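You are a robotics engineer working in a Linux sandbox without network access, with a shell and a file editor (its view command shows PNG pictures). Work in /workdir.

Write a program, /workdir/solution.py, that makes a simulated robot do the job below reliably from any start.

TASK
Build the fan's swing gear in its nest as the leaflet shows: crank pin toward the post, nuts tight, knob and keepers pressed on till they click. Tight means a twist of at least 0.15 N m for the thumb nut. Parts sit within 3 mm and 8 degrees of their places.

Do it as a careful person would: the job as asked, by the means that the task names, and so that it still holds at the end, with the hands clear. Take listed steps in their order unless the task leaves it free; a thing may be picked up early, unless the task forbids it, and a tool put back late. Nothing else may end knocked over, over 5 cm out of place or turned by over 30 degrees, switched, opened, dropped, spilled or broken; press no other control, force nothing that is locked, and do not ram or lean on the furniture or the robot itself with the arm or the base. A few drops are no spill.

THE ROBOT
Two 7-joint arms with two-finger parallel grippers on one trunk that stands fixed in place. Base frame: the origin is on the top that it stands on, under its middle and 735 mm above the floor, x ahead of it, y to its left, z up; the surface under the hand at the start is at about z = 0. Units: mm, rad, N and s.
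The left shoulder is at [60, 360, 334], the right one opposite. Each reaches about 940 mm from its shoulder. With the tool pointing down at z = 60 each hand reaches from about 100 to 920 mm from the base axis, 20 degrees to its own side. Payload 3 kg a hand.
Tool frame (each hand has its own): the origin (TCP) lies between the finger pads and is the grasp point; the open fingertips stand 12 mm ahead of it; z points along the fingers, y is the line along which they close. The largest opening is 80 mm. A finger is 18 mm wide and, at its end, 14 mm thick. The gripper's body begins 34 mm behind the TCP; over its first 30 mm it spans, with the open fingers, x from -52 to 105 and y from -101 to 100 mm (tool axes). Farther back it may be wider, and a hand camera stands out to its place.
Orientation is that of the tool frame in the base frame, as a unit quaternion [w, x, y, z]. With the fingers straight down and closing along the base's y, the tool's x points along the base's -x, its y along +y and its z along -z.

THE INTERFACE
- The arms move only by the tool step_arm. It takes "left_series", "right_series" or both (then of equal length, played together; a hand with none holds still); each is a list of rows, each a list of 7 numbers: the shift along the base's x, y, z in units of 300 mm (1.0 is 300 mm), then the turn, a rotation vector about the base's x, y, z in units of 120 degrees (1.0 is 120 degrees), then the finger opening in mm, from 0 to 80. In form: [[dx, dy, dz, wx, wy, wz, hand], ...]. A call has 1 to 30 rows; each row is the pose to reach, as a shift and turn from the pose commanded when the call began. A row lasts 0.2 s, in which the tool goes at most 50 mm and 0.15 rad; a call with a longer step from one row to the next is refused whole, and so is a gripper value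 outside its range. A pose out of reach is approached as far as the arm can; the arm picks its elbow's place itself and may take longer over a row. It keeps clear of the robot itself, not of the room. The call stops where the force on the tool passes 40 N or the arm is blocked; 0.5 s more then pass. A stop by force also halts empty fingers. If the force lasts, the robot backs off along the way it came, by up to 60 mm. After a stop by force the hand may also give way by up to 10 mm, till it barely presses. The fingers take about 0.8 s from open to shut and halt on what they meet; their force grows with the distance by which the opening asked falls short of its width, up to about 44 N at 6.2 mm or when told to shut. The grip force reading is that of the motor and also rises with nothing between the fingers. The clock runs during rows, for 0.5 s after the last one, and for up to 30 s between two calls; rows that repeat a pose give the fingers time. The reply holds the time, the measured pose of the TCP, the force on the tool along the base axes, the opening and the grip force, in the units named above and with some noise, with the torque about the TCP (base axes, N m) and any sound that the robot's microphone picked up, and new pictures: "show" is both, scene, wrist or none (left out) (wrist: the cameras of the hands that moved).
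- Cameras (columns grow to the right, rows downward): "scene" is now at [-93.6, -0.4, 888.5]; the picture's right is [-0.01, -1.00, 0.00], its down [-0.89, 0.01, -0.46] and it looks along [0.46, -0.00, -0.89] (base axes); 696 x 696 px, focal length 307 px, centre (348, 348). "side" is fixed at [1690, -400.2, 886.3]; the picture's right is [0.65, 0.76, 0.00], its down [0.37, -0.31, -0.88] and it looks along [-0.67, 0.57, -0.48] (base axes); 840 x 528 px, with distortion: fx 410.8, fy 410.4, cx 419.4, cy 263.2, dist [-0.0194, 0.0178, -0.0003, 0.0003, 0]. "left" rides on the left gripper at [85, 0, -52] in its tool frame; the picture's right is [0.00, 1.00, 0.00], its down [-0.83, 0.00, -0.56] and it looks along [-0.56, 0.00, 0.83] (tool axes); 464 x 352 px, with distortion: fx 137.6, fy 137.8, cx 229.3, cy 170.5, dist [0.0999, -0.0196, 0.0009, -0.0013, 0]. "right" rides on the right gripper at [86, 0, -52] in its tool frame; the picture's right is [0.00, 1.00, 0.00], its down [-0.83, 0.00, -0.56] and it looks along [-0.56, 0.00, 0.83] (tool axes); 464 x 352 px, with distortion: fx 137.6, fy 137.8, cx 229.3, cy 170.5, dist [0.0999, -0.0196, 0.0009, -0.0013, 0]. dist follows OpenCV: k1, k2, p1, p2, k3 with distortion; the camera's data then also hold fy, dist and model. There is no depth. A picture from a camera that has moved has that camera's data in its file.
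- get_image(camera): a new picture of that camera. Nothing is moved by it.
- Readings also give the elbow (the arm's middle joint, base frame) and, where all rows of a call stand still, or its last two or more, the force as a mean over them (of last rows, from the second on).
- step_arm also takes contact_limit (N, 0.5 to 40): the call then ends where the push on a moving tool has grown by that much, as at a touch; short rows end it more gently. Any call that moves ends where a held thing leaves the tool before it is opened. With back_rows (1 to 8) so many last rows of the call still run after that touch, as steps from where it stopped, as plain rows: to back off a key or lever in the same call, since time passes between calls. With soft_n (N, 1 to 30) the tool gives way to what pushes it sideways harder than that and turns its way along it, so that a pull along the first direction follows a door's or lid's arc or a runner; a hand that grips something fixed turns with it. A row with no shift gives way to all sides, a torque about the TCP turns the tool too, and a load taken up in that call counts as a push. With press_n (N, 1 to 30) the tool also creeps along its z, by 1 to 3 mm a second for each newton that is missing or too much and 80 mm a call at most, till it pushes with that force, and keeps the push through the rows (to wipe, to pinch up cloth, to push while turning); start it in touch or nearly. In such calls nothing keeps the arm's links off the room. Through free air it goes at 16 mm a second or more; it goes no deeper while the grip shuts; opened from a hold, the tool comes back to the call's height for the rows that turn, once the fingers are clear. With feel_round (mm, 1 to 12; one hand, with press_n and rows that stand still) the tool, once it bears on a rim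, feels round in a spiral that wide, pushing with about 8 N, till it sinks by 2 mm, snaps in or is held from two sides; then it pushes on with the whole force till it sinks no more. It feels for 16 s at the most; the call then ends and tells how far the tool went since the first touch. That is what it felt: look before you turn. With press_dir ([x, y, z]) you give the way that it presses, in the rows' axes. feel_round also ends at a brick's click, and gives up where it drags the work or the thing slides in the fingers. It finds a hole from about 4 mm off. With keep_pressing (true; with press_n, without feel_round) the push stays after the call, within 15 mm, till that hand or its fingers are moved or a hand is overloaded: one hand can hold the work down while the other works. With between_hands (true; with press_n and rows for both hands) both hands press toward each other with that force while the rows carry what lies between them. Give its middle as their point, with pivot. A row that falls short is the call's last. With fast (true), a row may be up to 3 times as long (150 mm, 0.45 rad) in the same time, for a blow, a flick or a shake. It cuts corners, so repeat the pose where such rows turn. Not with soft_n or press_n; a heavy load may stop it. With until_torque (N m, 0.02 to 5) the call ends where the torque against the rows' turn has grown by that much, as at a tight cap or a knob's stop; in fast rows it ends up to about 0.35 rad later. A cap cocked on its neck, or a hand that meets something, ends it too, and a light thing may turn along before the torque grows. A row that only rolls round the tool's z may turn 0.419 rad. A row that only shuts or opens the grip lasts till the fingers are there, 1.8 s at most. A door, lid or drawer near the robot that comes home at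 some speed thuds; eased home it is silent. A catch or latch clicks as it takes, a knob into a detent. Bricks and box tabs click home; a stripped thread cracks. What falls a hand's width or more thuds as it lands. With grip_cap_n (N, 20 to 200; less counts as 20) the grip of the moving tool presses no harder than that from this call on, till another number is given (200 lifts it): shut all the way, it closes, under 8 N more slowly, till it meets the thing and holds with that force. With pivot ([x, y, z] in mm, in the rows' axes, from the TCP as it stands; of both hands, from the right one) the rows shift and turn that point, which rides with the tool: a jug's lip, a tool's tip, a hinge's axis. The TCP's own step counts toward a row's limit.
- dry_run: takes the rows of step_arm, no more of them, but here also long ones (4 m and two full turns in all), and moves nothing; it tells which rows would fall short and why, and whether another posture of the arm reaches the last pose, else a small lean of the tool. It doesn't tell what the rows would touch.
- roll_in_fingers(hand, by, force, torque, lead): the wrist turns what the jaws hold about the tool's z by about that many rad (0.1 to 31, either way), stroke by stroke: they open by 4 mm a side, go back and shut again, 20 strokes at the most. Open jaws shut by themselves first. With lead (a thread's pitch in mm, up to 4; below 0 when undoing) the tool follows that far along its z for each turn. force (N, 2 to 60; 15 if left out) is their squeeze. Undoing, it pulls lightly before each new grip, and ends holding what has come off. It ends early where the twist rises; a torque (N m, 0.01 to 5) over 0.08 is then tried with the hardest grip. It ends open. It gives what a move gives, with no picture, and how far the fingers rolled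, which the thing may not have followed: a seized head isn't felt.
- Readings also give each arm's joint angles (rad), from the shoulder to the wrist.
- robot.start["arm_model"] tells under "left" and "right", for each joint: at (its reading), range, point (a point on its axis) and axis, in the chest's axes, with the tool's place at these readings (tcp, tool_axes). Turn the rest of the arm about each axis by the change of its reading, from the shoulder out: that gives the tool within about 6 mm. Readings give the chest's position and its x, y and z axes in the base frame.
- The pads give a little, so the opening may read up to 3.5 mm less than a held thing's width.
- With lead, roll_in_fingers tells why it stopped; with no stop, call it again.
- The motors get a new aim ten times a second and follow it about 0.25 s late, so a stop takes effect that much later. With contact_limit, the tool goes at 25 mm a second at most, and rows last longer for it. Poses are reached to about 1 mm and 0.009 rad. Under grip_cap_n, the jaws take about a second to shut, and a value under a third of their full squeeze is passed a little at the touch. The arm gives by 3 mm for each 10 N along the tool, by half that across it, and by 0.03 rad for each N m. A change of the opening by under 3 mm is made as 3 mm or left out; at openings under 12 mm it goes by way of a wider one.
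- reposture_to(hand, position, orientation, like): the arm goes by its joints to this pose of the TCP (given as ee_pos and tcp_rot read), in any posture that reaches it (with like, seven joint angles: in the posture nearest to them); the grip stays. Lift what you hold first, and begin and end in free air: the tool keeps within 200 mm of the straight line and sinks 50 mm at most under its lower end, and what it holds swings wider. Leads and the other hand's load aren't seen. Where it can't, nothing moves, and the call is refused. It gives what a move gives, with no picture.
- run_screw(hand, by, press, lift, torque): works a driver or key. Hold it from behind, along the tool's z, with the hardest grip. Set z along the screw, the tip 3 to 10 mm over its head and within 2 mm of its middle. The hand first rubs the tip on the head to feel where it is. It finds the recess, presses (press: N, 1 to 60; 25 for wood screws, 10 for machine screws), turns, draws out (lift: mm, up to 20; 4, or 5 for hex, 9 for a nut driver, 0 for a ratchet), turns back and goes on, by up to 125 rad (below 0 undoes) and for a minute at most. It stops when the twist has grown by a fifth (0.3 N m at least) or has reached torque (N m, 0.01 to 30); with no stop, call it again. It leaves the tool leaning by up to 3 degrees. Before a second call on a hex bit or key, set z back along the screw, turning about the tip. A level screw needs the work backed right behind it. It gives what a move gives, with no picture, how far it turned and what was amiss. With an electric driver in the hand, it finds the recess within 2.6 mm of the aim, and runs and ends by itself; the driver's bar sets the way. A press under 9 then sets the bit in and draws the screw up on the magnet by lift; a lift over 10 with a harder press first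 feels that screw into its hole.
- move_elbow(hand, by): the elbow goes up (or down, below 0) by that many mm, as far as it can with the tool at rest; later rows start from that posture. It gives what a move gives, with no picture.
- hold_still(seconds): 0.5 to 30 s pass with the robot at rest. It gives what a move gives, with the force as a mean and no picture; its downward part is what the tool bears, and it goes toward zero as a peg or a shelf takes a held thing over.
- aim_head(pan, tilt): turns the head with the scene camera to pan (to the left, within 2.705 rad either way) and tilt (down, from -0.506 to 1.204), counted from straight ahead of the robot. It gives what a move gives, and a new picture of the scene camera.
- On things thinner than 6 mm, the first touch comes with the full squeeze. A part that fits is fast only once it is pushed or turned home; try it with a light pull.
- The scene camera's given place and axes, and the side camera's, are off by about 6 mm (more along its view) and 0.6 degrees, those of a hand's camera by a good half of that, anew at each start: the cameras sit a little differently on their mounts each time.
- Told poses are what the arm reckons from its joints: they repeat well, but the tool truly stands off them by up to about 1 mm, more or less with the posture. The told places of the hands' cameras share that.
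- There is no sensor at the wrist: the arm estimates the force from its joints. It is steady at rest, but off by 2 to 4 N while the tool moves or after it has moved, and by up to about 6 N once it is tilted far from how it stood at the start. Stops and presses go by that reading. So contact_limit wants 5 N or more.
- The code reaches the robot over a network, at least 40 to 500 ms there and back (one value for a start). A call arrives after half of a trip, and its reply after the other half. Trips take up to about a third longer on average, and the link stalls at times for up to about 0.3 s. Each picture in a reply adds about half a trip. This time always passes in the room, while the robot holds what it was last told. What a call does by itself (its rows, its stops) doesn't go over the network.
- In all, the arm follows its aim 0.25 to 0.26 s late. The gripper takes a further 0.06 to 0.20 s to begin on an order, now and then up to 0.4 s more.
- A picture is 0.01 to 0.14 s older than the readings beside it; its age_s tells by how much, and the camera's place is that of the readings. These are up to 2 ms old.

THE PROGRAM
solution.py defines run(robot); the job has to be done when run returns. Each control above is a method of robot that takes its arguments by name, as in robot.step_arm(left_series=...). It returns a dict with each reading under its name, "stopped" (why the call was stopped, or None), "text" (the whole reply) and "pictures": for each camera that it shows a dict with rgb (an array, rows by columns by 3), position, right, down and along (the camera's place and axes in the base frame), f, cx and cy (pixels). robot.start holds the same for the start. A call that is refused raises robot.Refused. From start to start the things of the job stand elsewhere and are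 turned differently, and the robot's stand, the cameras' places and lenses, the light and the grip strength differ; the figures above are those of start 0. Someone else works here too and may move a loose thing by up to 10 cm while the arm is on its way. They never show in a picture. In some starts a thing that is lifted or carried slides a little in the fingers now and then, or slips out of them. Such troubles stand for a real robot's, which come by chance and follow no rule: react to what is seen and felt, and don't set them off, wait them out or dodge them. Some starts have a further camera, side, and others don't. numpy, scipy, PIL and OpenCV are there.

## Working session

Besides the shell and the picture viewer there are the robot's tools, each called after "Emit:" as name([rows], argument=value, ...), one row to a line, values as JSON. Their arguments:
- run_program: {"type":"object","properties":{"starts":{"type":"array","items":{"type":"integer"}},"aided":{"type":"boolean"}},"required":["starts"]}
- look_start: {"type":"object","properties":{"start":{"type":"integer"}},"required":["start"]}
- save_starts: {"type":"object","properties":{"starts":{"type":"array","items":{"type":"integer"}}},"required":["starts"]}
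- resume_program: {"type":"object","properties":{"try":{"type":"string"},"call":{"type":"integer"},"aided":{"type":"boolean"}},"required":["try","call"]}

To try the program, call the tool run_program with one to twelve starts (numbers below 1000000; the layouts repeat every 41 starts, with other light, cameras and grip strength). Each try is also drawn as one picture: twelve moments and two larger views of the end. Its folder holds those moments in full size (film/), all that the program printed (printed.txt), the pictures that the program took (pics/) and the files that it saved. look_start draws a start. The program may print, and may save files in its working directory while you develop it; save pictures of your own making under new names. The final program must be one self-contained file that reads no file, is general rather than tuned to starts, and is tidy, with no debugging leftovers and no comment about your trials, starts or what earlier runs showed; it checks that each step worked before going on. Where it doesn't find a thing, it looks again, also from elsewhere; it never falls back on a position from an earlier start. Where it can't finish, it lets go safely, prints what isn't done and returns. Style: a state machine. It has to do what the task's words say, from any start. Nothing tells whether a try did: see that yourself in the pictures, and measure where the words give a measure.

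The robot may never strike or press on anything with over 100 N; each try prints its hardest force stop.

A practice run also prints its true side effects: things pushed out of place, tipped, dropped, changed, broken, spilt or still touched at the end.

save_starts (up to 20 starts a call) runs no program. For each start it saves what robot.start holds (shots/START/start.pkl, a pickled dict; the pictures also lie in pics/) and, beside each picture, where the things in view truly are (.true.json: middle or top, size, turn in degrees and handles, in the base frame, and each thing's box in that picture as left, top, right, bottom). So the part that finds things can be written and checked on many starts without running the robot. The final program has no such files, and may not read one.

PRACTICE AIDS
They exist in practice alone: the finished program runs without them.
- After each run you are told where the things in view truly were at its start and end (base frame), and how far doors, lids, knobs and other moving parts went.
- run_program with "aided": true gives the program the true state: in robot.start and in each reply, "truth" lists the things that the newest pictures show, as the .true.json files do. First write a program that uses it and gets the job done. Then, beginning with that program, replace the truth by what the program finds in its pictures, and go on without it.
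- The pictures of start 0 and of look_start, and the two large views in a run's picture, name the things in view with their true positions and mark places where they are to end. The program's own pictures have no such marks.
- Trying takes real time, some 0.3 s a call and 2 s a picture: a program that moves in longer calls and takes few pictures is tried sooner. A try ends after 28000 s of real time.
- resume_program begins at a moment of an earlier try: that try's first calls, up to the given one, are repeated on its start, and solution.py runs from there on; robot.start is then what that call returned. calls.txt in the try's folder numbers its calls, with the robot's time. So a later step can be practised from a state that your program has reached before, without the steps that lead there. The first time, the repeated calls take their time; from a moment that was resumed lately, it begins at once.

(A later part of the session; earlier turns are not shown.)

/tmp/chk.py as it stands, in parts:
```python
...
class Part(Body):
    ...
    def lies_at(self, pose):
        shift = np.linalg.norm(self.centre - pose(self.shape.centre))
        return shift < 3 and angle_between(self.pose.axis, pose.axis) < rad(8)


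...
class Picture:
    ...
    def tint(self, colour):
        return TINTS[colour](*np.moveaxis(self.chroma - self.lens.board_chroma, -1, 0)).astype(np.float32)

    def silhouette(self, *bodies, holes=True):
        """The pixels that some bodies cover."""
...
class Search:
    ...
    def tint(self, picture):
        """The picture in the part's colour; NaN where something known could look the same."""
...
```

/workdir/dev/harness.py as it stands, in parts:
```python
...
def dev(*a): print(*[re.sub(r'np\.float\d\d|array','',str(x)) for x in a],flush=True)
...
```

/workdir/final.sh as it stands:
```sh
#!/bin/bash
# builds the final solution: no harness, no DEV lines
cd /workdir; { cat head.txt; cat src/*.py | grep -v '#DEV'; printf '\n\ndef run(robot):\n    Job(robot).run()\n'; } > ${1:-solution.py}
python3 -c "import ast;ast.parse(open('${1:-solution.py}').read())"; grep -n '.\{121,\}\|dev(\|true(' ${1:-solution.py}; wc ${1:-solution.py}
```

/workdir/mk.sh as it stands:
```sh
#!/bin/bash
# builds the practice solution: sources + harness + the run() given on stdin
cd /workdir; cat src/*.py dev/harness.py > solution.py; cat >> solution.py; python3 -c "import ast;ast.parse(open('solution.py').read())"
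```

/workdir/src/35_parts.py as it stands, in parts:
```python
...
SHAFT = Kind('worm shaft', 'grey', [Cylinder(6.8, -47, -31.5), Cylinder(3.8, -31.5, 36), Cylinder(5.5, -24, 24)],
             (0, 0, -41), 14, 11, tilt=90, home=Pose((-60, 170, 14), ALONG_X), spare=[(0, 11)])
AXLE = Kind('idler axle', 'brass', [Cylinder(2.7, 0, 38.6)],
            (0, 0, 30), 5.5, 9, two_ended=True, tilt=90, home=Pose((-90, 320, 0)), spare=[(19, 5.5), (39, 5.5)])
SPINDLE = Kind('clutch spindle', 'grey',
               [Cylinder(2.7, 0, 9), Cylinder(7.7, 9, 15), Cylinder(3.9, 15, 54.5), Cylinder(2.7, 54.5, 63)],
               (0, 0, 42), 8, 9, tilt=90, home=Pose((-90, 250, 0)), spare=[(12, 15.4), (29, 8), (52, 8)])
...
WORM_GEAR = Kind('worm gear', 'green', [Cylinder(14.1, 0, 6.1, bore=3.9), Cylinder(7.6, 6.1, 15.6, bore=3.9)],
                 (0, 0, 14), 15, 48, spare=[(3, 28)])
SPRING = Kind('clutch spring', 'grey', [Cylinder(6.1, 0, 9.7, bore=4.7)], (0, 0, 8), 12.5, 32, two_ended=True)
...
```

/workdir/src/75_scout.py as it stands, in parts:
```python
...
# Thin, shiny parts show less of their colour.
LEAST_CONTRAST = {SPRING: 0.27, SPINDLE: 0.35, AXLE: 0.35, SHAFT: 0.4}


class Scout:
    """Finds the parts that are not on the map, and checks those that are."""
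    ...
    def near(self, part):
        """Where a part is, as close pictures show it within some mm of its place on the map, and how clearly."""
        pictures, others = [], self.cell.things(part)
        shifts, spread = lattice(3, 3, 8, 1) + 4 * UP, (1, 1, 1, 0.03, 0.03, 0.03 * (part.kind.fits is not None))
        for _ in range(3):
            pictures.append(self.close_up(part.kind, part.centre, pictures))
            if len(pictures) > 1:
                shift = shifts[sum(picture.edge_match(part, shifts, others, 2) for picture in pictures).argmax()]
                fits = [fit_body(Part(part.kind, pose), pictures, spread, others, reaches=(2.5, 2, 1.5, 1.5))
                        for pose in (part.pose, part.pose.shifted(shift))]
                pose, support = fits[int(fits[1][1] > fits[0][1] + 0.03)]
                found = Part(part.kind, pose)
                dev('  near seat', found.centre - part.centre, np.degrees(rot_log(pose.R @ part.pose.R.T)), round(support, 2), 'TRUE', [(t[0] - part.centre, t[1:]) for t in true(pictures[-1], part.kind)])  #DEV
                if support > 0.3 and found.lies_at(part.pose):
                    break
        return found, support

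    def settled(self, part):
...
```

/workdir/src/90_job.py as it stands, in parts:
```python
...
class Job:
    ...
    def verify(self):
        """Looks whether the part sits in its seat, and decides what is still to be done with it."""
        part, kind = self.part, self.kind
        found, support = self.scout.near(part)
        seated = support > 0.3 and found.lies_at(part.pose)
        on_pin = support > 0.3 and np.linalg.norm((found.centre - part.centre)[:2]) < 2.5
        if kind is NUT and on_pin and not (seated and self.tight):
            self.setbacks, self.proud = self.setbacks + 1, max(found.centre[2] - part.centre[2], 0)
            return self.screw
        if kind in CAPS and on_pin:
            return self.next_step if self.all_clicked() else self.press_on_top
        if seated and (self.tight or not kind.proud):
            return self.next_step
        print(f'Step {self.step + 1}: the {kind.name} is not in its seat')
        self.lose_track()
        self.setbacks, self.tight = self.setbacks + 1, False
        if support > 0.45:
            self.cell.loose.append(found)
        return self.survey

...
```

```bash
cd /workdir && python3 - <<'E'
p='src/75_scout.py'; s=open(p).read()
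s=s.replace("""LEAST_CONTRAST = {SPRING: 0.27, SPINDLE: 0.35, AXLE: 0.35, SHAFT: 0.4}
""","""LEAST_CONTRAST = {SPRING: 0.27, SPINDLE: 0.35, AXLE: 0.35, SHAFT: 0.4}
# Deep in the case few edges show, while the bare spindle already has many of the spring's.
LEAST_SUPPORT = {SPINDLE: 0.3, WORM_GEAR: 0.22, SPRING: 0.49}
""")
s=s.replace('''        """Where a part is, as close pictures show it within some mm of its place on the map, and how clearly."""
''','''        """Where close pictures show a part, within some mm of its place on the map, and how clearly (0: not at all)."""
''')
s=s.replace("""                if support > 0.3 and found.lies_at(part.pose):
                    break
        return found, support
""","""                tint = np.hstack([picture.tint(part.colour)[picture.silhouette(found) > 0] for picture in pictures])
                seen = support > LEAST_SUPPORT.get(part.kind, 0.4) and tint.mean() > 0.15
                dev('    tint', round(tint.mean(), 2), seen)  #DEV
                if seen and found.lies_at(part.pose):
                    break
        return found, support * seen
""")
open(p,'w').write(s)
p='src/90_job.py'; s=open(p).read()
s=s.replace("seated = support > 0.3 and found","seated = support > 0 and found").replace("on_pin = support > 0.3 and","on_pin = support > 0 and")
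open(p,'w').write(s)
E
./final.sh /tmp/f.py; sed -n 28,52p src/75_scout.py; cat src/80_plan.py
```

```text
  2390  13731 115177 /tmp/f.py
        """One more picture of a place, with the hand above any part whose place is not known."""
        floor = max([LOOK_HEIGHT] + [BOARD_TOP + 15 + other.height for other in self.missing()])
        distance = max(80, 2.2 * kind.shape.radius + 30)
        slant = rad(45 if earlier else 10)
        return self.cell.look_at(point, distance, slant, CLOSE_SIGHT, floor, yaws=yaws, unlike=earlier)

    def near(self, part):
        """Where close pictures show a part, within some mm of its place on the map, and how clearly (0: not at all)."""
        pictures, others = [], self.cell.things(part)
        shifts, spread = lattice(3, 3, 8, 1) + 4 * UP, (1, 1, 1, 0.03, 0.03, 0.03 * (part.kind.fits is not None))
        for _ in range(3):
            pictures.append(self.close_up(part.kind, part.centre, pictures))
            if len(pictures) > 1:
                shift = shifts[sum(picture.edge_match(part, shifts, others, 2) for picture in pictures).argmax()]
                fits = [fit_body(Part(part.kind, pose), pictures, spread, others, reaches=(2.5, 2, 1.5, 1.5))
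                        for pose in (part.pose, part.pose.shifted(shift))]
                pose, support = fits[int(fits[1][1] > fits[0][1] + 0.03)]
                found = Part(part.kind, pose)
                dev('  near seat', found.centre - part.centre, np.degrees(rot_log(pose.R @ part.pose.R.T)), round(support, 2), 'TRUE', [(t[0] - part.centre, t[1:]) for t in true(pictures[-1], part.kind)])  #DEV
                tint = np.hstack([picture.tint(part.colour)[picture.silhouette(found) > 0] for picture in pictures])
                seen = support > LEAST_SUPPORT.get(part.kind, 0.4) and tint.mean() > 0.15
                dev('    tint', round(tint.mean(), 2), seen)  #DEV
                if seen and found.lies_at(part.pose):
                    break
        return found, support * seen


# ---------------------------------------------------------------- choosing a grip

HEADINGS = rad(np.arange(0, 360, 10))
LEANS = rad(np.arange(-180, 180, 7.5))
# How far beside and ahead of the TCP the grip point lies, how far it is moved up the part, and what that costs.
PLAIN_HOLDS = [(0, 6, 0, 0.0), (0, 3, 0, 0.3), (0, 8.5, 0, 0.6), (0, 7, 4, 1.2)]
FACE_HOLDS = [(0, 6, 0, 1.5), (0, 10, 0, 2.0), (0, 14, 0, 3.0)]
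EDGE_HOLDS = list(product((-7.5, -4, 0, 4, 7.5), (3, 7, 10.5), (0, 3, 9), [0.5]))
DETOUR, RAKING, CLEARING, SPARE, RISKY = 2.0, 8.0, 4.0, 2.0, 4.5
MOST_DROP, RAKE_GAP = 8.0, 3.5


class Grip:
    """The tool's pose in a part's frame. twin is the grip with which a round part goes down just the same."""

    def __init__(self, pose, width, cost, twin=None):
        self.pose, self.width, self.cost, self.twin = pose, width, cost, twin or self
        self.wide, self.narrow = round(min(width + 11, 80)), round(max(width + 6, 13))


# A part is picked with a hand and a grip, and goes to its seat or down on the board for a new grip.
# Without a place_posture it is not picked up, but raked to its goal.
Plan = namedtuple('Plan', 'part hand grip opening pick_posture goal place_posture to_seat risk')


def grips_across(kind, holds):
    places = [(kind.grip, kind.width, 0)] + [(z * UP, width, SPARE) for z, width in kind.spare]
    for (point, width, extra), lean, (aside, ahead, up, cost) in product(places, LEANS, holds):
        tool = tool_pose(point + up * np.sign(np.cos(lean)) * UP, 0, lean)
        yield Grip(tool @ Pose((aside, 0, -ahead)), width, cost + extra)


def grips_on_faces(kind, holds):
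    """The grips on the two ends of a round part."""
    for side, (aside, ahead, up, cost) in product(SIDES, holds):
        if kind.fits is None and kind.height < 70 and not up:
            tool = Pose(kind.shape.centre, rot_vec(vec(side * np.pi / 2, 0, 0)))
            yield Grip(tool @ Pose((aside, 0, -ahead)), kind.height, cost)


@lru_cache(None)
def plain_grips(kind):
    return [*grips_across(kind, PLAIN_HOLDS), *filter(partial(bite, kind), grips_on_faces(kind, FACE_HOLDS))]


@lru_cache(None)
def edge_grips(kind):
    """Grips for tight places, which hold a part with only an edge or a corner of the pads."""
    grips = [*grips_across(kind, EDGE_HOLDS), *grips_on_faces(kind, EDGE_HOLDS)]
    return [grip for grip in (drawn_back(kind, grip, (0, 0, 0)) for grip in grips) if grip.cost < np.inf]


def from_all_sides(kind, grips):
    """Yields the grips turned round a part and, if its ends are alike, end for end."""
    for grip, heading in product(grips, HEADINGS if kind.sides is None else rad(kind.sides)):
        twin = grip if kind.fits is None else None
        turned = Grip(grip.pose.turned(rot_z(heading), kind.grip), grip.width, grip.cost, twin)
        yield turned
        if kind.two_ended:
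            yield Grip(kind.flip @ turned.pose, grip.width, grip.cost, turned.twin)


def bite(kind, grip):
    """How long the patch is in which the pads lie on the part; 0 if it keeps to their very rims."""
    pad = lattice(9, 0, 9, 0.5)
    points = pad + (0, grip.width / 2 - 0.4, FINGERTIP - 9)
    touching = pad[(kind.shape.distance(grip.pose([points, points * (1, -1, 1)])) < 0).all(0)]
    return np.linalg.norm(np.ptp(touching, axis=0)) if (np.abs(touching).max(1) <= 7).any() else 0.0


@lru_cache(None)
def drawn_back(kind, grip, shift):
    """A grip moved by a shift in the tool's frame, with a cost for the hold that this loses."""
    moved = Grip(grip.pose @ Pose(shift), grip.width, 0)
    hold = bite(kind, moved)
    moved.cost = grip.cost + 0.5 + 8 / hold if hold > 3 else np.inf
    return moved


def attitude(hand, tool):
    """A first guess at how awkward a tool pose is; infinite for one that is out of the question."""
    upright, roll = -tool.R[2, 2], abs(tool.R[2, 1])
    if upright < 0.375 or roll > 0.5:
        return np.inf
    return 2.2 * np.arccos(min(upright, 1)) + 3 * roll + unhandiness(hand, tool_yaw(tool))


class Planner:
    """Searches the hands, and the ways to grip a part, for the move with the most room."""

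    def __init__(self, cell, part, shunned=(), others=None):
        self.cell, self.part, self.kind, self.shunned = cell, part, part.kind, shunned
        self.others = others or cell.things(part)
        self.picking, self.grips = lru_cache(None)(self.picking), lru_cache(None)(self.grips)

    def off_the_ground(self, grip):
        """A grip, raised if the fingers would meet the ground."""
        tool = self.part.pose @ grip.pose
        tips = tool(fingertips(grip.wide))
        lack = (self.cell.ground(tips) + 1 - tips[:, 2]).max()
        if lack < 0.15:
            return grip
        upward = tool.R[2] * (1, 0, 1)
        shift = (lack * upward / (upward @ upward)).round(1)
        twin = drawn_back(self.kind, grip.twin, tuple(shift))
        return Grip(grip.pose @ Pose(shift), grip.width, twin.cost, twin)

    def may_do(self, grip):
        """A quick test that the hand stays off the ground and the robot's feet."""
        tool = self.part.pose @ grip.pose
        corners = tool(hand_corners(grip.narrow))
        return (grip.cost < np.inf and (corners[:, 2] > self.cell.ground(corners)).all()
                and foot_gap(tool(HAND_SPHERES), RADII[HAND_FROM:]) > LEAST_ROOM)

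    def grips(self, choice):
        """The grips of a choice that are worth a closer look."""
        grips = (grip for grip in from_all_sides(self.kind, choice(self.kind))
                 if attitude('left', self.part.pose @ grip.pose) < np.inf)
        if choice is plain_grips:
            grips = map(self.off_the_ground, grips)
        return sorted(filter(self.may_do, grips), key=lambda grip: grip.cost)

    def access(self, hand, grip, pose, opening, bodies, margin=0.0):
        """The cost of having the hand on a part at a pose, and the posture above it; None if it cannot be."""
        tool = pose @ grip.pose
        crowding = self.cell.crowding(tool, opening, bodies, margin)
        if crowding is None:
            return None
        lowest = min(tool(hand_points(opening))[:, 2].min(), Part(self.kind, pose).points[:, 2].min())
        found = self.cell.arms[hand].posture_for(tool, SAFE_HEIGHT - lowest)
        return found and (crowding + 0.5 * found[0], found[1])

    def failures(self, hand, tool):
        """A cost for the picks like this one that were tried before."""
        offsets = [np.linalg.norm(tool.p - old.p) for old_hand, old in self.shunned
                   if hand == old_hand and np.trace(tool.R @ old.R.T) > 2.75]
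        return sum(2 * (offset < 30) + 2 * ramp(offset, 6, 2) for offset in offsets)

    def picking(self, hand, grip):
        """The cost of taking the part with a grip, the opening for that and the posture above it; or None."""
        def reach(opening):
            found = self.access(hand, grip, self.part.pose, opening, self.others + [self.part], 2.5)
            return found and (found[0], (opening, found[1]))

        found = cheapest([(0, grip.wide), (1.5, grip.narrow)], reach)
        if found:
            eye = (self.part.pose @ grip.pose).raised(20)(self.cell.lenses[hand].on_tool.p)
            return found[0] + 1.5 * any(body.hides(self.part.centre[None], eye)[0] for body in self.others), found[1]

    def can_pick(self, choice, most=RISKY):
        """Whether some grip of a choice takes the part at less than a cost."""
        found = (self.picking(hand, grip) for grip, hand in product(self.grips(choice), HANDS))
        return any(pick and pick[0] < most for pick in found)

    def placing(self, hand, grip, goals):
        """The best of some (cost, pose of the part): its cost, the pose and the posture above it; or None."""
        def reach(pose):
            found = self.access(hand, grip, pose, grip.narrow, self.others)
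            return found and (found[0], (pose, found[1]))
        return cheapest([(cost + attitude(hand, pose @ grip.pose), pose) for cost, pose in goals], reach)

    def search(self, choice, goals, to_seat):
        """The best plan with its cost, or None. goals(grip) lists (cost, pose of the part)."""
        goals = lru_cache(None)(goals)

        @lru_cache(None)
        def least(hand, grip):
            return min((cost + attitude(hand, pose @ grip.pose) for cost, pose in goals(grip)), default=np.inf)

        @lru_cache(None)
        def placing(hand, grip):
            return self.placing(hand, grip, goals(grip))

        def complete(option):
            hand, grip = option
            start = self.picking(hand, grip)
            end = start and placing(hand, grip.twin)
            if end:
                goal = end[1][0] @ grip.twin.pose @ grip.pose.inv()
                risk = start[0] + self.failures(hand, self.part.pose @ grip.pose)
                plan = Plan(self.part, hand, grip, *start[1], goal, end[1][1], to_seat, risk)
                return start[0] + end[0] - least(hand, grip.twin), plan

        options = []
        for hand, grip in product(HANDS, self.grips(choice)):
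            tool = self.part.pose @ grip.pose
            cost = attitude(hand, tool) + grip.cost + 0.1 * (hand != self.cell.active)
            if cost < np.inf:
                options.append((cost + self.failures(hand, tool) + least(hand, grip.twin), (hand, grip)))
        return cheapest(options, complete)

    def to_seat(self):
        """A plan to fit the part. One that can stand is gripped from above, and a nut right along its axis."""
        slant = rad(1 if self.kind is NUT else 50 if self.kind.tilt == 0 else 180)
        turns = HEADINGS if self.kind.fits is None else rad(self.kind.fits)
        goals = [(0.0, self.cell.seat_for(self.kind) @ Pose(R=rot_z(turn))) for turn in turns]
        return self.search(plain_grips, lambda grip: goals if angle_between(grip.pose.axis, -UP) <= slant else [], True)

    def goals_at(self, spot, grip):
        """The ways to put the part down at a spot, the cheaper the nearer they are to how it should rest.

        One that cannot stand is easiest to take up again with its top toward the robot.
        """
        goals = []
        for lean in rad(np.arange(-60, 61, 7.5)):
            tool = tool_pose((0, 0, 0), 0, lean)
            part = Part(self.kind, tool @ grip.pose.inv())
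            bottom = part.points[:, 2].min()
            drop = max(bottom - tool(hand_corners(grip.narrow))[:, 2].min() + 1.2, 0)
            pose = part.pose.shifted(spot - part.centre * (1, 1, 0) + UP * (drop - bottom))
            tilt = np.arccos(np.clip(abs(pose.axis[2]) if self.kind.two_ended else pose.axis[2], -1, 1))
            if drop < MOST_DROP:
                cost = DETOUR + 10 * abs(tilt - self.kind.tilt) + 0.4 * drop
                goals += [(cost, pose.turned(rot_z(turn), spot)) for turn in HEADINGS[::3]]
        return [(cost + self.kind.tilt * (1 + pose.axis[0]), pose) for cost, pose in goals]

    def can_be_fitted_from(self, spot):
        """Whether a part that cannot stand could go to its seat from where it would lie at a spot."""
        lying = Part(self.kind, Pose(R=rot_y(-self.kind.tilt)))
        lying.pose = lying.laid_down()
        lying.pose = lying.pose.shifted(spot - (*lying.centre[:2], lying.points[:, 2].min()))
        return Planner(self.cell, lying, others=self.others).to_seat() is not None

    def open_spots(self):
        """Yields places on the board with much room round them, far enough apart to be worth trying each."""
        points = self.cell.board(lattice(130, 300, 0, 10))
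        room = np.min([body.distance(points + 4 * UP) for body in self.others], 0)
        from_foot = np.hypot(points[:, 0] - SHOULDER[0], np.abs(points[:, 1]) + SHOULDER[1])
        from_edge = 160 - np.abs(points[:, 0] - self.cell.board.p[0])
        cost = np.linalg.norm(points - self.part.centre, axis=1) / 20 - np.minimum(from_foot, 320) / 5
        cost -= np.minimum(room, 60) + np.minimum(from_edge, 60) / 2
        spots = []
        for point in points[cost.argsort()]:
            if len(spots) < 12 and all(np.linalg.norm(point - spot) > 70 for spot in spots):
                spots.append(point)
                if self.kind.tilt == 0 or self.can_be_fitted_from(point):
                    yield point

    def to_open_board(self, choice):
        """A plan to put the part down so that it can be gripped in a better way."""
        spots = islice(self.open_spots(), 2 * self.can_pick(choice, np.inf))
        return best_of(self.search(choice, partial(self.goals_at, spot), False) for spot in spots)

    def put_aside(self, plan):
        """A plan under way, changed so that the part goes down on the board."""
        for spot in self.open_spots():
            found = self.placing(plan.hand, plan.grip, self.goals_at(spot, plan.grip))
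            if found:
                return plan._replace(goal=found[1][0], place_posture=found[1][1], to_seat=False)
        raise Trouble(f'no room to put the {self.kind.name} down')

    def rakes(self, heading):
        """The ways to set one finger of the open hand behind the part for a push, as (cost, (hand, grip))."""
        part, rakes = self.part, []
        way, across, _ = rot_z(heading).T
        extent = (part.points - part.centre) @ way
        sweep = np.linspace(0, np.ptp(extent), 9)[:, None, None] * way + (RAKE_GAP + 1) * way
        for side, lean, roll, aside in product(SIDES, rad(np.arange(-30, 51, 7.5)), rad([0, 8, 15]), range(-8, 9, 4)):
            tool = tool_pose((0, 0, 0), heading - side * np.pi / 2, lean).turned(rot_vec(-roll * across), 0 * UP)
            pad = lattice(9, 0, 9, 1.5) + (0, -40 * side, FINGERTIP - 9)
            ahead = extent.min() - RAKE_GAP - (tool(pad) @ way).max()
            tool = tool.shifted(part.centre + ahead * way + (aside - tool((0, 0, 9)) @ across) * across)
            corners = tool(hand_corners(80))
            tool = tool.raised((self.cell.ground(corners) + 1.5 - corners[:, 2]).max())
            touching = tool(pad)[(part.distance(tool(pad) + sweep) < 0).any(0)]
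            grip = Grip(part.pose.inv() @ tool, 80, 0)
            if len(touching) > 4 and self.may_do(grip):
                cost = 12 / len(touching) + 3 * abs((touching.mean(0) - part.centre) @ across) / self.kind.shape.radius
                rakes += [(cost + attitude(hand, tool) + self.failures(hand, tool), (hand, grip)) for hand in HANDS]
        return rakes

    def free_run(self, way):
        """The poses through which the part can slide in a direction, at steps of 5 mm."""
        cell, poses = self.cell, []
        level = cell.ground(self.part.centre)
        for distance in range(5, 115, 5):
            moved = Part(self.kind, self.part.pose.shifted(distance * way))
            solid = moved.centre + np.linspace(0, 1, 6)[:, None, None] * (moved.points - moved.centre)
            gap = min(body.distance(solid).min() for body in self.others + cell.scenery())
            if gap < 0 or (cell.ground(solid) != level).any() or TABLE.distance(cell.board.inv()(solid)).max() > 0:
                break
            poses.append(moved.pose)
        return poses

    def slides(self):
        """Yields (cost, (heading, poses on the way)) for the ways to slide the part."""
        for heading in np.arctan2(*self.part.pose.axis[1::-1]) + VIEW_HEADINGS:
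            run = self.free_run(rot_z(heading)[:, 0])
            for steps in {min(len(run), most) for most in (7, 12, 22)} - {0, 1}:
                yield RAKING + abs(steps - 9) / 6, (heading, run[:steps])

    def rake(self):
        """A plan to push the part over the ground to where it can be gripped."""
        rakes = lru_cache(None)(self.rakes)

        def stroke(poses, option):
            hand, grip = option
            tools = [pose @ grip.pose for pose in (self.part.pose, *poses)]
            gaps = foot_gap(np.array([tool(HAND_SPHERES) for tool in tools]), RADII[HAND_FROM:])
            start = gaps.min() >= min(gaps[0], 0) and self.picking(hand, grip)
            end = start and self.access(hand, grip, poses[-1], 80, self.others)
            if end and all(self.cell.crowding(tool, 80, self.others, 0) is not None for tool in tools[1:-1]):
                return start[0] + end[0], Plan(self.part, hand, grip, *start[1], poses[-1], None, False, start[0])

        def complete(slide):
            heading, poses = slide
            found = cheapest(rakes(heading), partial(stroke, poses), patience=20)
            moved = Planner(self.cell, Part(self.kind, poses[-1]), others=self.others)
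            return found if found and moved.can_pick(plain_grips) else None

        return cheapest(self.slides(), complete, patience=12)

    def make_room(self):
        """A plan to put down elsewhere a loose part that keeps the hand from this one."""
        cell = self.cell
        gaps = {other: other.distance(self.part.points).min() for other in cell.loose if other is not self.part}
        for other in sorted(gaps, key=gaps.get)[:3]:
            if Planner(cell, self.part, others=cell.things(self.part, other)).can_pick(plain_grips):
                found = Planner(cell, other, self.shunned).to_open_board(plain_grips)
                if found:
                    return found[0] + CLEARING, found[1]
        return None


def best_plan(planners, second_try):
    """The best plan for any of some parts, with its cost; None if there is none.

    A part goes straight to its seat unless that is risky, or awkward at a second try.
    """
    found = best_of(planner.to_seat() for planner in planners)
    if found is None or found[1].risk > RISKY or second_try and found[0] > 5:
        found = best_of([found, *(planner.to_open_board(plain_grips) for planner in planners)])
    if found is None or found[1].risk > RISKY:
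        for planner in planners:
            found = best_of([found, planner.to_open_board(edge_grips), planner.rake(), planner.make_room()])
    return found
```

```bash
cd /workdir && ./mk.sh < dev/run_full.py && cat dev/run_full.py
```

```text
def run(robot):
    def start():
        j=Job(Counted(robot)); return j,j.find_case
    practise(start)
```

Emit:
run_program(starts=[419,420,421,422,423,424,425,426,427,437])

```text
start 419: the program ran to its end; ended at 1422 s after 648 calls; force stops 0; side effects: none; picture: runs/041_start419/film.png
truly, at the start (base frame, mm): worm shaft middle [244.0, 220.0, 26.0], turned -90.0 degrees; clutch spindle middle [220.0, 300.0, 44.0], turned -90.0 degrees; idler gear middle [294.0, 279.0, 23.0], turned -115.0 degrees; crank gear middle [409.0, 305.0, 44.0], turned 166.0 degrees; worm gear middle [436.0, 171.0, 20.0], turned 5.0 degrees; gear case lid middle [409.0, -233.0, 23.0], turned -74.0 degrees; swing link middle [285.0, -150.0, 23.0], turned -90.0 degrees; thumb nut middle [140.0, -106.0, 9.0], turned 17.0 degrees; thumb nut middle [231.0, -384.0, 12.0], turned -177.0 degrees; pull knob middle [190.0, -333.0, 21.0], turned -19.0 degrees; link keeper middle [312.0, -326.0, 18.0], turned 55.0 degrees; link keeper middle [312.0, -281.0, 18.0], turned -166.0 degrees; swing gear leaflet middle [582.0, 50.0, 133.0], turned -90.0 degrees; gear case middle [310.0, 32.0, 45.0], turned -90.0 degrees; swing gear board middle [310.0, 50.0, 14.0], turned -90.0 degrees
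truly, at the end (base frame, mm): worm shaft middle [304.0, 100.0, 33.0], turned -90.0 degrees; clutch spindle middle [309.0, 81.0, 47.0], turned -169.0 degrees; idler gear middle [309.0, 56.0, 35.0], turned -115.0 degrees; crank gear middle [310.0, 26.0, 47.0], turned -90.0 degrees; worm gear middle [310.0, 81.0, 38.0], turned -66.0 degrees; gear case lid middle [310.0, 55.0, 49.0], turned -90.0 degrees; swing link middle [310.0, -10.0, 67.0], turned -90.0 degrees; thumb nut middle [351.0, 49.0, 66.0], turned 113.0 degrees; thumb nut middle [269.0, 49.0, 66.0], turned -98.0 degrees; pull knob middle [309.0, 81.0, 79.0], turned 21.0 degrees; link keeper middle [310.0, -39.0, 75.0], turned 27.0 degrees; link keeper middle [310.0, 19.0, 75.0], turned -167.0 degrees
step 14 t 1422 cpu 129 MB 399 []

start 420: the program ran to its end; ended at 1526 s after 673 calls; force stops 0; side effects: none; picture: runs/041_start420/film.png
truly, at the start (base frame, mm): worm shaft middle [294.0, 170.0, 26.0], turned -90.0 degrees; idler gear middle [490.0, 311.0, 23.0], turned 105.0 degrees; crank gear middle [362.0, 419.0, 44.0], turned -26.0 degrees; worm gear middle [377.0, 206.0, 20.0], turned -117.0 degrees; gear case lid middle [481.0, -306.0, 23.0], turned 104.0 degrees; swing link middle [335.0, -200.0, 23.0], turned -90.0 degrees; thumb nut middle [215.0, -251.0, 19.0], turned 142.0 degrees; thumb nut middle [253.0, -401.0, 19.0], turned 32.0 degrees; pull knob middle [185.0, -400.0, 9.0], turned 100.0 degrees; link keeper middle [405.0, -466.0, 6.0], turned 114.0 degrees; link keeper middle [374.0, -375.0, 18.0], turned -18.0 degrees; swing gear leaflet middle [632.0, 0.0, 133.0], turned -90.0 degrees; gear case middle [360.0, -18.0, 45.0], turned -90.0 degrees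; swing gear board middle [360.0, 0.0, 14.0], turned -90.0 degrees
truly, at the end (base frame, mm): worm shaft middle [356.0, 50.0, 33.0], turned -90.0 degrees; idler gear middle [360.0, 5.0, 35.0], turned 93.0 degrees; crank gear middle [360.0, -25.0, 47.0], turned -90.0 degrees; gear case lid middle [361.0, 5.0, 49.0], turned -90.0 degrees; swing link middle [361.0, -60.0, 67.0], turned -90.0 degrees; thumb nut middle [319.0, -1.0, 66.0], turned -104.0 degrees; thumb nut middle [401.0, -1.0, 66.0], turned -156.0 degrees; pull knob middle [360.0, 32.0, 79.0], turned -170.0 degrees; link keeper middle [360.0, -89.0, 75.0], turned 112.0 degrees; link keeper middle [361.0, -32.0, 75.0], turned -77.0 degrees
step 14 t 1526 cpu 162 MB 391 []

start 421: the program ran to its end; ended at 1350 s after 593 calls; force stops 0; side effects: none; picture: runs/041_start421/film.png
truly, at the start (base frame, mm): worm shaft middle [294.0, 120.0, 26.0], turned -90.0 degrees; clutch spindle middle [270.0, 200.0, 44.0], turned -90.0 degrees; idler gear middle [390.0, 309.0, 23.0], turned 85.0 degrees; crank gear middle [348.0, 195.0, 44.0], turned -82.0 degrees; worm gear middle [475.0, 129.0, 20.0], turned 56.0 degrees; gear case lid middle [431.0, -426.0, 23.0], turned 10.0 degrees; swing link middle [335.0, -250.0, 23.0], turned -90.0 degrees; thumb nut middle [294.0, -182.0, 19.0], turned -79.0 degrees; thumb nut middle [279.0, -406.0, 19.0], turned 38.0 degrees; pull knob middle [203.0, -323.0, 21.0], turned 135.0 degrees; link keeper middle [471.0, -333.0, 18.0], turned 53.0 degrees; link keeper middle [415.0, -295.0, 18.0], turned -112.0 degrees; swing gear leaflet middle [632.0, -50.0, 133.0], turned -90.0 degrees; gear case middle [360.0, -68.0, 45.0], turned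 -90.0 degrees; swing gear board middle [360.0, -50.0, 14.0], turned -90.0 degrees
truly, at the end (base frame, mm): worm shaft middle [354.0, 1.0, 33.0], turned -90.0 degrees; clutch spindle middle [360.0, -18.0, 47.0], turned -77.0 degrees; idler gear middle [360.0, -44.0, 35.0], turned 85.0 degrees; crank gear middle [360.0, -74.0, 47.0], turned -88.0 degrees; gear case lid middle [360.0, -44.0, 49.0], turned -90.0 degrees; swing link middle [360.0, -109.0, 67.0], turned -90.0 degrees; thumb nut middle [401.0, -50.0, 66.0], turned -139.0 degrees; thumb nut middle [319.0, -50.0, 66.0], turned -25.0 degrees; pull knob middle [360.0, -18.0, 79.0], turned -85.0 degrees; link keeper middle [360.0, -138.0, 75.0], turned 91.0 degrees; link keeper middle [361.0, -81.0, 75.0], turned -152.0 degrees
step 14 t 1350 cpu 123 MB 402 ['6 the clutch spring is not where it was']

start 422: the program ran to its end; ended at 1420 s after 644 calls; force stops 0; side effects: none; picture: runs/041_start422/film.png
truly, at the start (base frame, mm): worm shaft middle [295.0, 120.0, 26.0], turned -90.0 degrees; idler gear middle [311.0, 365.0, 23.0], turned 3.0 degrees; crank gear middle [487.0, 262.0, 44.0], turned -173.0 degrees; worm gear middle [501.0, -2.0, 20.0], turned 7.0 degrees; gear case lid middle [421.0, -274.0, 23.0], turned -90.0 degrees; swing link middle [335.0, -250.0, 23.0], turned -90.0 degrees; thumb nut middle [276.0, -343.0, 19.0], turned 149.0 degrees; pull knob middle [269.0, -493.0, 9.0], turned -35.0 degrees; link keeper middle [429.0, -393.0, 18.0], turned -141.0 degrees; link keeper middle [352.0, -447.0, 18.0], turned -147.0 degrees; swing gear leaflet middle [636.0, -35.0, 133.0], turned -89.0 degrees; gear case middle [360.0, -68.0, 45.0], turned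 -90.0 degrees; swing gear board middle [360.0, -50.0, 14.0], turned -90.0 degrees
truly, at the end (base frame, mm): worm shaft middle [355.0, 1.0, 33.0], turned -90.0 degrees; idler gear middle [360.0, -44.0, 35.0], turned 3.0 degrees; crank gear middle [360.0, -74.0, 47.0], turned -87.0 degrees; gear case lid middle [361.0, -44.0, 49.0], turned -90.0 degrees; swing link middle [361.0, -109.0, 67.0], turned -91.0 degrees; thumb nut middle [319.0, -50.0, 66.0], turned 145.0 degrees; thumb nut middle [401.0, -50.0, 66.0], turned 137.0 degrees; pull knob middle [360.0, -18.0, 79.0], turned -65.0 degrees; link keeper middle [361.0, -81.0, 75.0], turned -91.0 degrees; link keeper middle [360.0, -138.0, 75.0], turned -101.0 degrees
step 14 t 1420 cpu 117 MB 402 ['9 the thumb nut is not where it was']

start 423: the program ran to its end; ended at 2114 s after 1060 calls; force stops 0; side effects: none; picture: runs/041_start423/film.png
truly, at the start (base frame, mm): worm shaft middle [294.0, 220.0, 26.0], turned -90.0 degrees; clutch spindle middle [270.0, 300.0, 44.0], turned -90.0 degrees; idler axle middle [270.0, 370.0, 32.0], turned -90.0 degrees; idler gear middle [337.0, 334.0, 23.0], turned -14.0 degrees; crank gear middle [415.0, 276.0, 44.0], turned -59.0 degrees; worm gear middle [482.0, 242.0, 20.0], turned -88.0 degrees; clutch spring middle [290.0, -282.0, 17.0], turned -110.0 degrees; gear case lid middle [490.0, -237.0, 23.0], turned 93.0 degrees; swing link middle [335.0, -150.0, 23.0], turned -90.0 degrees; thumb nut middle [202.0, -147.0, 19.0], turned -147.0 degrees; thumb nut middle [176.0, -231.0, 7.0], turned -31.0 degrees; pull knob middle [225.0, -293.0, 21.0], turned 20.0 degrees; link keeper middle [390.0, -377.0, 6.0], turned -116.0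 degrees; link keeper middle [387.0, -304.0, 18.0], turned 1.0 degrees; swing gear leaflet middle [632.0, 50.0, 133.0], turned -90.0 degrees; gear case middle [360.0, 32.0, 45.0], turned -90.0 degrees
truly, at the end (base frame, mm): worm shaft middle [354.0, 101.0, 33.0], turned -90.0 degrees; clutch spindle middle [359.0, 83.0, 47.0], turned -69.0 degrees; idler axle middle [360.0, 56.0, 35.0], turned -89.0 degrees; idler gear middle [361.0, 56.0, 35.0], turned 6.0 degrees; crank gear middle [362.0, 24.0, 47.0], turned -92.0 degrees; worm gear middle [359.0, 82.0, 38.0], turned -158.0 degrees; clutch spring middle [359.0, 83.0, 51.0], turned -132.0 degrees; gear case lid middle [375.0, 27.0, 68.0], turned -110.0 degrees; swing link middle [335.0, -150.0, 23.0], turned -90.0 degrees; thumb nut middle [202.0, -147.0, 19.0], turned -147.0 degrees; thumb nut middle [176.0, -231.0, 7.0], turned -31.0 degrees; pull knob middle [225.0, -293.0, 21.0], turned 21.0 degrees; link keeper middle [387.0, -304.0, 18.0], turned 1.0 degrees
step 7 t 2114 cpu 293 MB 400 ['7 the right arm was stopped: stopped (right hand):', 'e lid is not in its seat', '7 the right arm did not get through: out of reach', 'e lid is not in its seat', 'e lid is not in its seat', 'e lid is not in its seat', '7 the right arm did not get through: out of reach', 'e lid is not in its seat']

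start 424: the program ran to its end; ended at 1485 s after 618 calls; force stops 0; side effects: none; picture: runs/041_start424/film.png
truly, at the start (base frame, mm): worm shaft middle [294.0, 270.0, 26.0], turned -90.0 degrees; clutch spindle middle [270.0, 350.0, 44.0], turned -90.0 degrees; idler gear middle [344.0, 440.0, 23.0], turned -172.0 degrees; crank gear middle [452.0, 416.0, 44.0], turned -163.0 degrees; worm gear middle [478.0, 293.0, 20.0], turned 13.0 degrees; gear case lid middle [472.0, -212.0, 23.0], turned 90.0 degrees; swing link middle [335.0, -100.0, 23.0], turned -90.0 degrees; thumb nut middle [276.0, -9.0, 19.0], turned 44.0 degrees; thumb nut middle [255.0, -297.0, 19.0], turned -105.0 degrees; link keeper middle [379.0, -311.0, 18.0], turned 42.0 degrees; swing gear leaflet middle [632.0, 100.0, 133.0], turned -90.0 degrees; gear case middle [360.0, 82.0, 45.0], turned -90.0 degrees; swing gear board middle [360.0, 100.0, 14.0], turned -90.0 degrees
truly, at the end (base frame, mm): worm shaft middle [354.0, 150.0, 33.0], turned -90.0 degrees; clutch spindle middle [360.0, 131.0, 47.0], turned -82.0 degrees; idler gear middle [360.0, 106.0, 35.0], turned -173.0 degrees; crank gear middle [360.0, 75.0, 47.0], turned -88.0 degrees; worm gear middle [361.0, 132.0, 38.0], turned -60.0 degrees; gear case lid middle [360.0, 104.0, 49.0], turned -90.0 degrees; swing link middle [360.0, 40.0, 67.0], turned -91.0 degrees; thumb nut middle [401.0, 99.0, 66.0], turned -41.0 degrees; thumb nut middle [319.0, 99.0, 66.0], turned -48.0 degrees; pull knob middle [360.0, 131.0, 79.0], turned -10.0 degrees; link keeper middle [360.0, 11.0, 75.0], turned -6.0 degrees; link keeper middle [360.0, 68.0, 75.0], turned -126.0 degrees
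step 14 t 1485 cpu 124 MB 403 ['9 the left arm was stopped: stopped (left hand): t']

start 425: the program ran to its end; ended at 1568 s after 701 calls; force stops 0; side effects: none; picture: runs/041_start425/film.png
truly, at the start (base frame, mm): worm shaft middle [294.0, 70.0, 26.0], turned -90.0 degrees; idler gear middle [314.0, 245.0, 23.0], turned 109.0 degrees; crank gear middle [324.0, 153.0, 44.0], turned -123.0 degrees; worm gear middle [487.0, -165.0, 20.0], turned -125.0 degrees; gear case lid middle [471.0, -379.0, 23.0], turned -8.0 degrees; swing link middle [335.0, -300.0, 23.0], turned -90.0 degrees; thumb nut middle [178.0, -288.0, 12.0], turned 90.0 degrees; thumb nut middle [240.0, -518.0, 19.0], turned 16.0 degrees; pull knob middle [212.0, -471.0, 21.0], turned 51.0 degrees; link keeper middle [367.0, -526.0, 8.0], turned 3.0 degrees; link keeper middle [367.0, -411.0, 18.0], turned -4.0 degrees; swing gear leaflet middle [632.0, -100.0, 133.0], turned -90.0 degrees; gear case middle [360.0, -118.0, 45.0], turned -90.0 degrees; swing gear board middle [360.0, -100.0, 14.0], turned -90.0 degrees
truly, at the end (base frame, mm): worm shaft middle [355.0, -50.0, 33.0], turned -90.0 degrees; idler gear middle [360.0, -94.0, 35.0], turned 99.0 degrees; crank gear middle [360.0, -125.0, 47.0], turned -87.0 degrees; gear case lid middle [361.0, -96.0, 49.0], turned -91.0 degrees; swing link middle [361.0, -160.0, 67.0], turned -90.0 degrees; thumb nut middle [319.0, -101.0, 66.0], turned -128.0 degrees; thumb nut middle [401.0, -101.0, 66.0], turned -22.0 degrees; pull knob middle [360.0, -69.0, 79.0], turned -9.0 degrees; link keeper middle [360.0, -189.0, 75.0], turned -24.0 degrees; link keeper middle [361.0, -132.0, 75.0], turned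 38.0 degrees
step 14 t 1568 cpu 135 MB 401 ['2 the right arm did not get through: stopped in ro']

start 426: the program ran to its end; ended at 1547 s after 715 calls; force stops 0; side effects: none; picture: runs/041_start426/film.png
truly, at the start (base frame, mm): worm shaft middle [294.0, 220.0, 26.0], turned -90.0 degrees; idler gear middle [484.0, 280.0, 23.0], turned -9.0 degrees; crank gear middle [463.0, 362.0, 44.0], turned 73.0 degrees; worm gear middle [491.0, 97.0, 20.0], turned -149.0 degrees; gear case lid middle [436.0, -224.0, 23.0], turned 84.0 degrees; swing link middle [335.0, -150.0, 23.0], turned -90.0 degrees; thumb nut middle [213.0, -174.0, 19.0], turned 120.0 degrees; thumb nut middle [243.0, -364.0, 19.0], turned 118.0 degrees; pull knob middle [218.0, -230.0, 21.0], turned -83.0 degrees; link keeper middle [447.0, -422.0, 6.0], turned -98.0 degrees; swing gear leaflet middle [632.0, 50.0, 133.0], turned -90.0 degrees; gear case middle [360.0, 32.0, 45.0], turned -90.0 degrees
truly, at the end (base frame, mm): worm shaft middle [354.0, 100.0, 33.0], turned -90.0 degrees; idler gear middle [360.0, 56.0, 35.0], turned -9.0 degrees; crank gear middle [360.0, 26.0, 47.0], turned -88.0 degrees; gear case lid middle [361.0, 55.0, 49.0], turned -90.0 degrees; swing link middle [360.0, -9.0, 67.0], turned -90.0 degrees; thumb nut middle [401.0, 50.0, 66.0], turned 110.0 degrees; thumb nut middle [319.0, 50.0, 66.0], turned -88.0 degrees; pull knob middle [360.0, 82.0, 79.0], turned -12.0 degrees; link keeper middle [360.0, -38.0, 75.0], turned 39.0 degrees; link keeper middle [360.0, 19.0, 75.0], turned -98.0 degrees
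step 14 t 1547 cpu 117 MB 421 ['2 the right arm did not get through: stopped in ro', '5 the worm gear is not where it was', '8 the nut does not get tight']

start 427: the program ran to its end; ended at 1624 s after 671 calls; force stops 0; side effects: none; picture: runs/041_start427/film.png
truly, at the start (base frame, mm): worm shaft middle [294.0, 120.0, 26.0], turned -90.0 degrees; idler gear middle [407.0, 354.0, 23.0], turned 21.0 degrees; crank gear middle [504.0, 208.0, 44.0], turned 75.0 degrees; worm gear middle [335.0, 167.0, 20.0], turned 12.0 degrees; gear case lid middle [446.0, -390.0, 23.0], turned -131.0 degrees; swing link middle [335.0, -250.0, 23.0], turned -90.0 degrees; thumb nut middle [293.0, -313.0, 19.0], turned 145.0 degrees; link keeper middle [470.0, -270.0, 18.0], turned -151.0 degrees; swing gear leaflet middle [632.0, -50.0, 133.0], turned -90.0 degrees; gear case middle [360.0, -68.0, 45.0], turned -90.0 degrees; swing gear board middle [360.0, -50.0, 14.0], turned -90.0 degrees
truly, at the end (base frame, mm): worm shaft middle [355.0, 1.0, 33.0], turned -90.0 degrees; idler gear middle [360.0, -44.0, 35.0], turned 68.0 degrees; crank gear middle [360.0, -74.0, 47.0], turned -92.0 degrees; gear case lid middle [360.0, -45.0, 49.0], turned -90.0 degrees; swing link middle [360.0, -110.0, 67.0], turned -91.0 degrees; thumb nut middle [401.0, -50.0, 66.0], turned 142.0 degrees; thumb nut middle [319.0, -50.0, 66.0], turned 13.0 degrees; pull knob middle [360.0, -18.0, 79.0], turned -40.0 degrees; link keeper middle [360.0, -81.0, 75.0], turned 142.0 degrees; link keeper middle [360.0, -138.0, 75.0], turned -90.0 degrees
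step 14 t 1624 cpu 164 MB 401 ['3 the left arm was stopped: stopped (left hand): t', '6 the clutch spring is not where it was', '7 the right arm did not get through: stopped in ro', '9 the fingers do not hold the thumb nut']

start 437: the program ran to its end; ended at 1651 s after 711 calls; force stops 0; side effects: none; picture: runs/041_start437/film.png
truly, at the start (base frame, mm): worm shaft middle [294.0, 220.0, 26.0], turned -90.0 degrees; clutch spindle middle [270.0, 300.0, 44.0], turned -90.0 degrees; idler gear middle [378.0, 452.0, 23.0], turned 21.0 degrees; crank gear middle [451.0, 379.0, 44.0], turned 133.0 degrees; worm gear middle [391.0, 233.0, 20.0], turned 14.0 degrees; gear case lid middle [379.0, -376.0, 22.0], turned -14.0 degrees; swing link middle [335.0, -150.0, 23.0], turned -90.0 degrees; thumb nut middle [191.0, -207.0, 9.0], turned -23.0 degrees; thumb nut middle [190.0, -282.0, 9.0], turned -86.0 degrees; pull knob middle [172.0, -321.0, 10.0], turned 92.0 degrees; swing gear leaflet middle [634.0, 63.0, 133.0], turned -89.0 degrees
truly, at the end (base frame, mm): worm shaft middle [354.0, 101.0, 33.0], turned -90.0 degrees; clutch spindle middle [360.0, 82.0, 47.0], turned -72.0 degrees; idler gear middle [360.0, 56.0, 35.0], turned 20.0 degrees; crank gear middle [360.0, 26.0, 47.0], turned -89.0 degrees; gear case lid middle [361.0, 55.0, 49.0], turned -90.0 degrees; swing link middle [360.0, -10.0, 67.0], turned -91.0 degrees; thumb nut middle [401.0, 50.0, 66.0], turned -61.0 degrees; thumb nut middle [319.0, 50.0, 66.0], turned 112.0 degrees; pull knob middle [360.0, 82.0, 79.0], turned 58.0 degrees; link keeper middle [360.0, 18.0, 75.0], turned 125.0 degrees; link keeper middle [360.0, -38.0, 75.0], turned -79.0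 degrees
step 14 t 1651 cpu 191 MB 402 []
```

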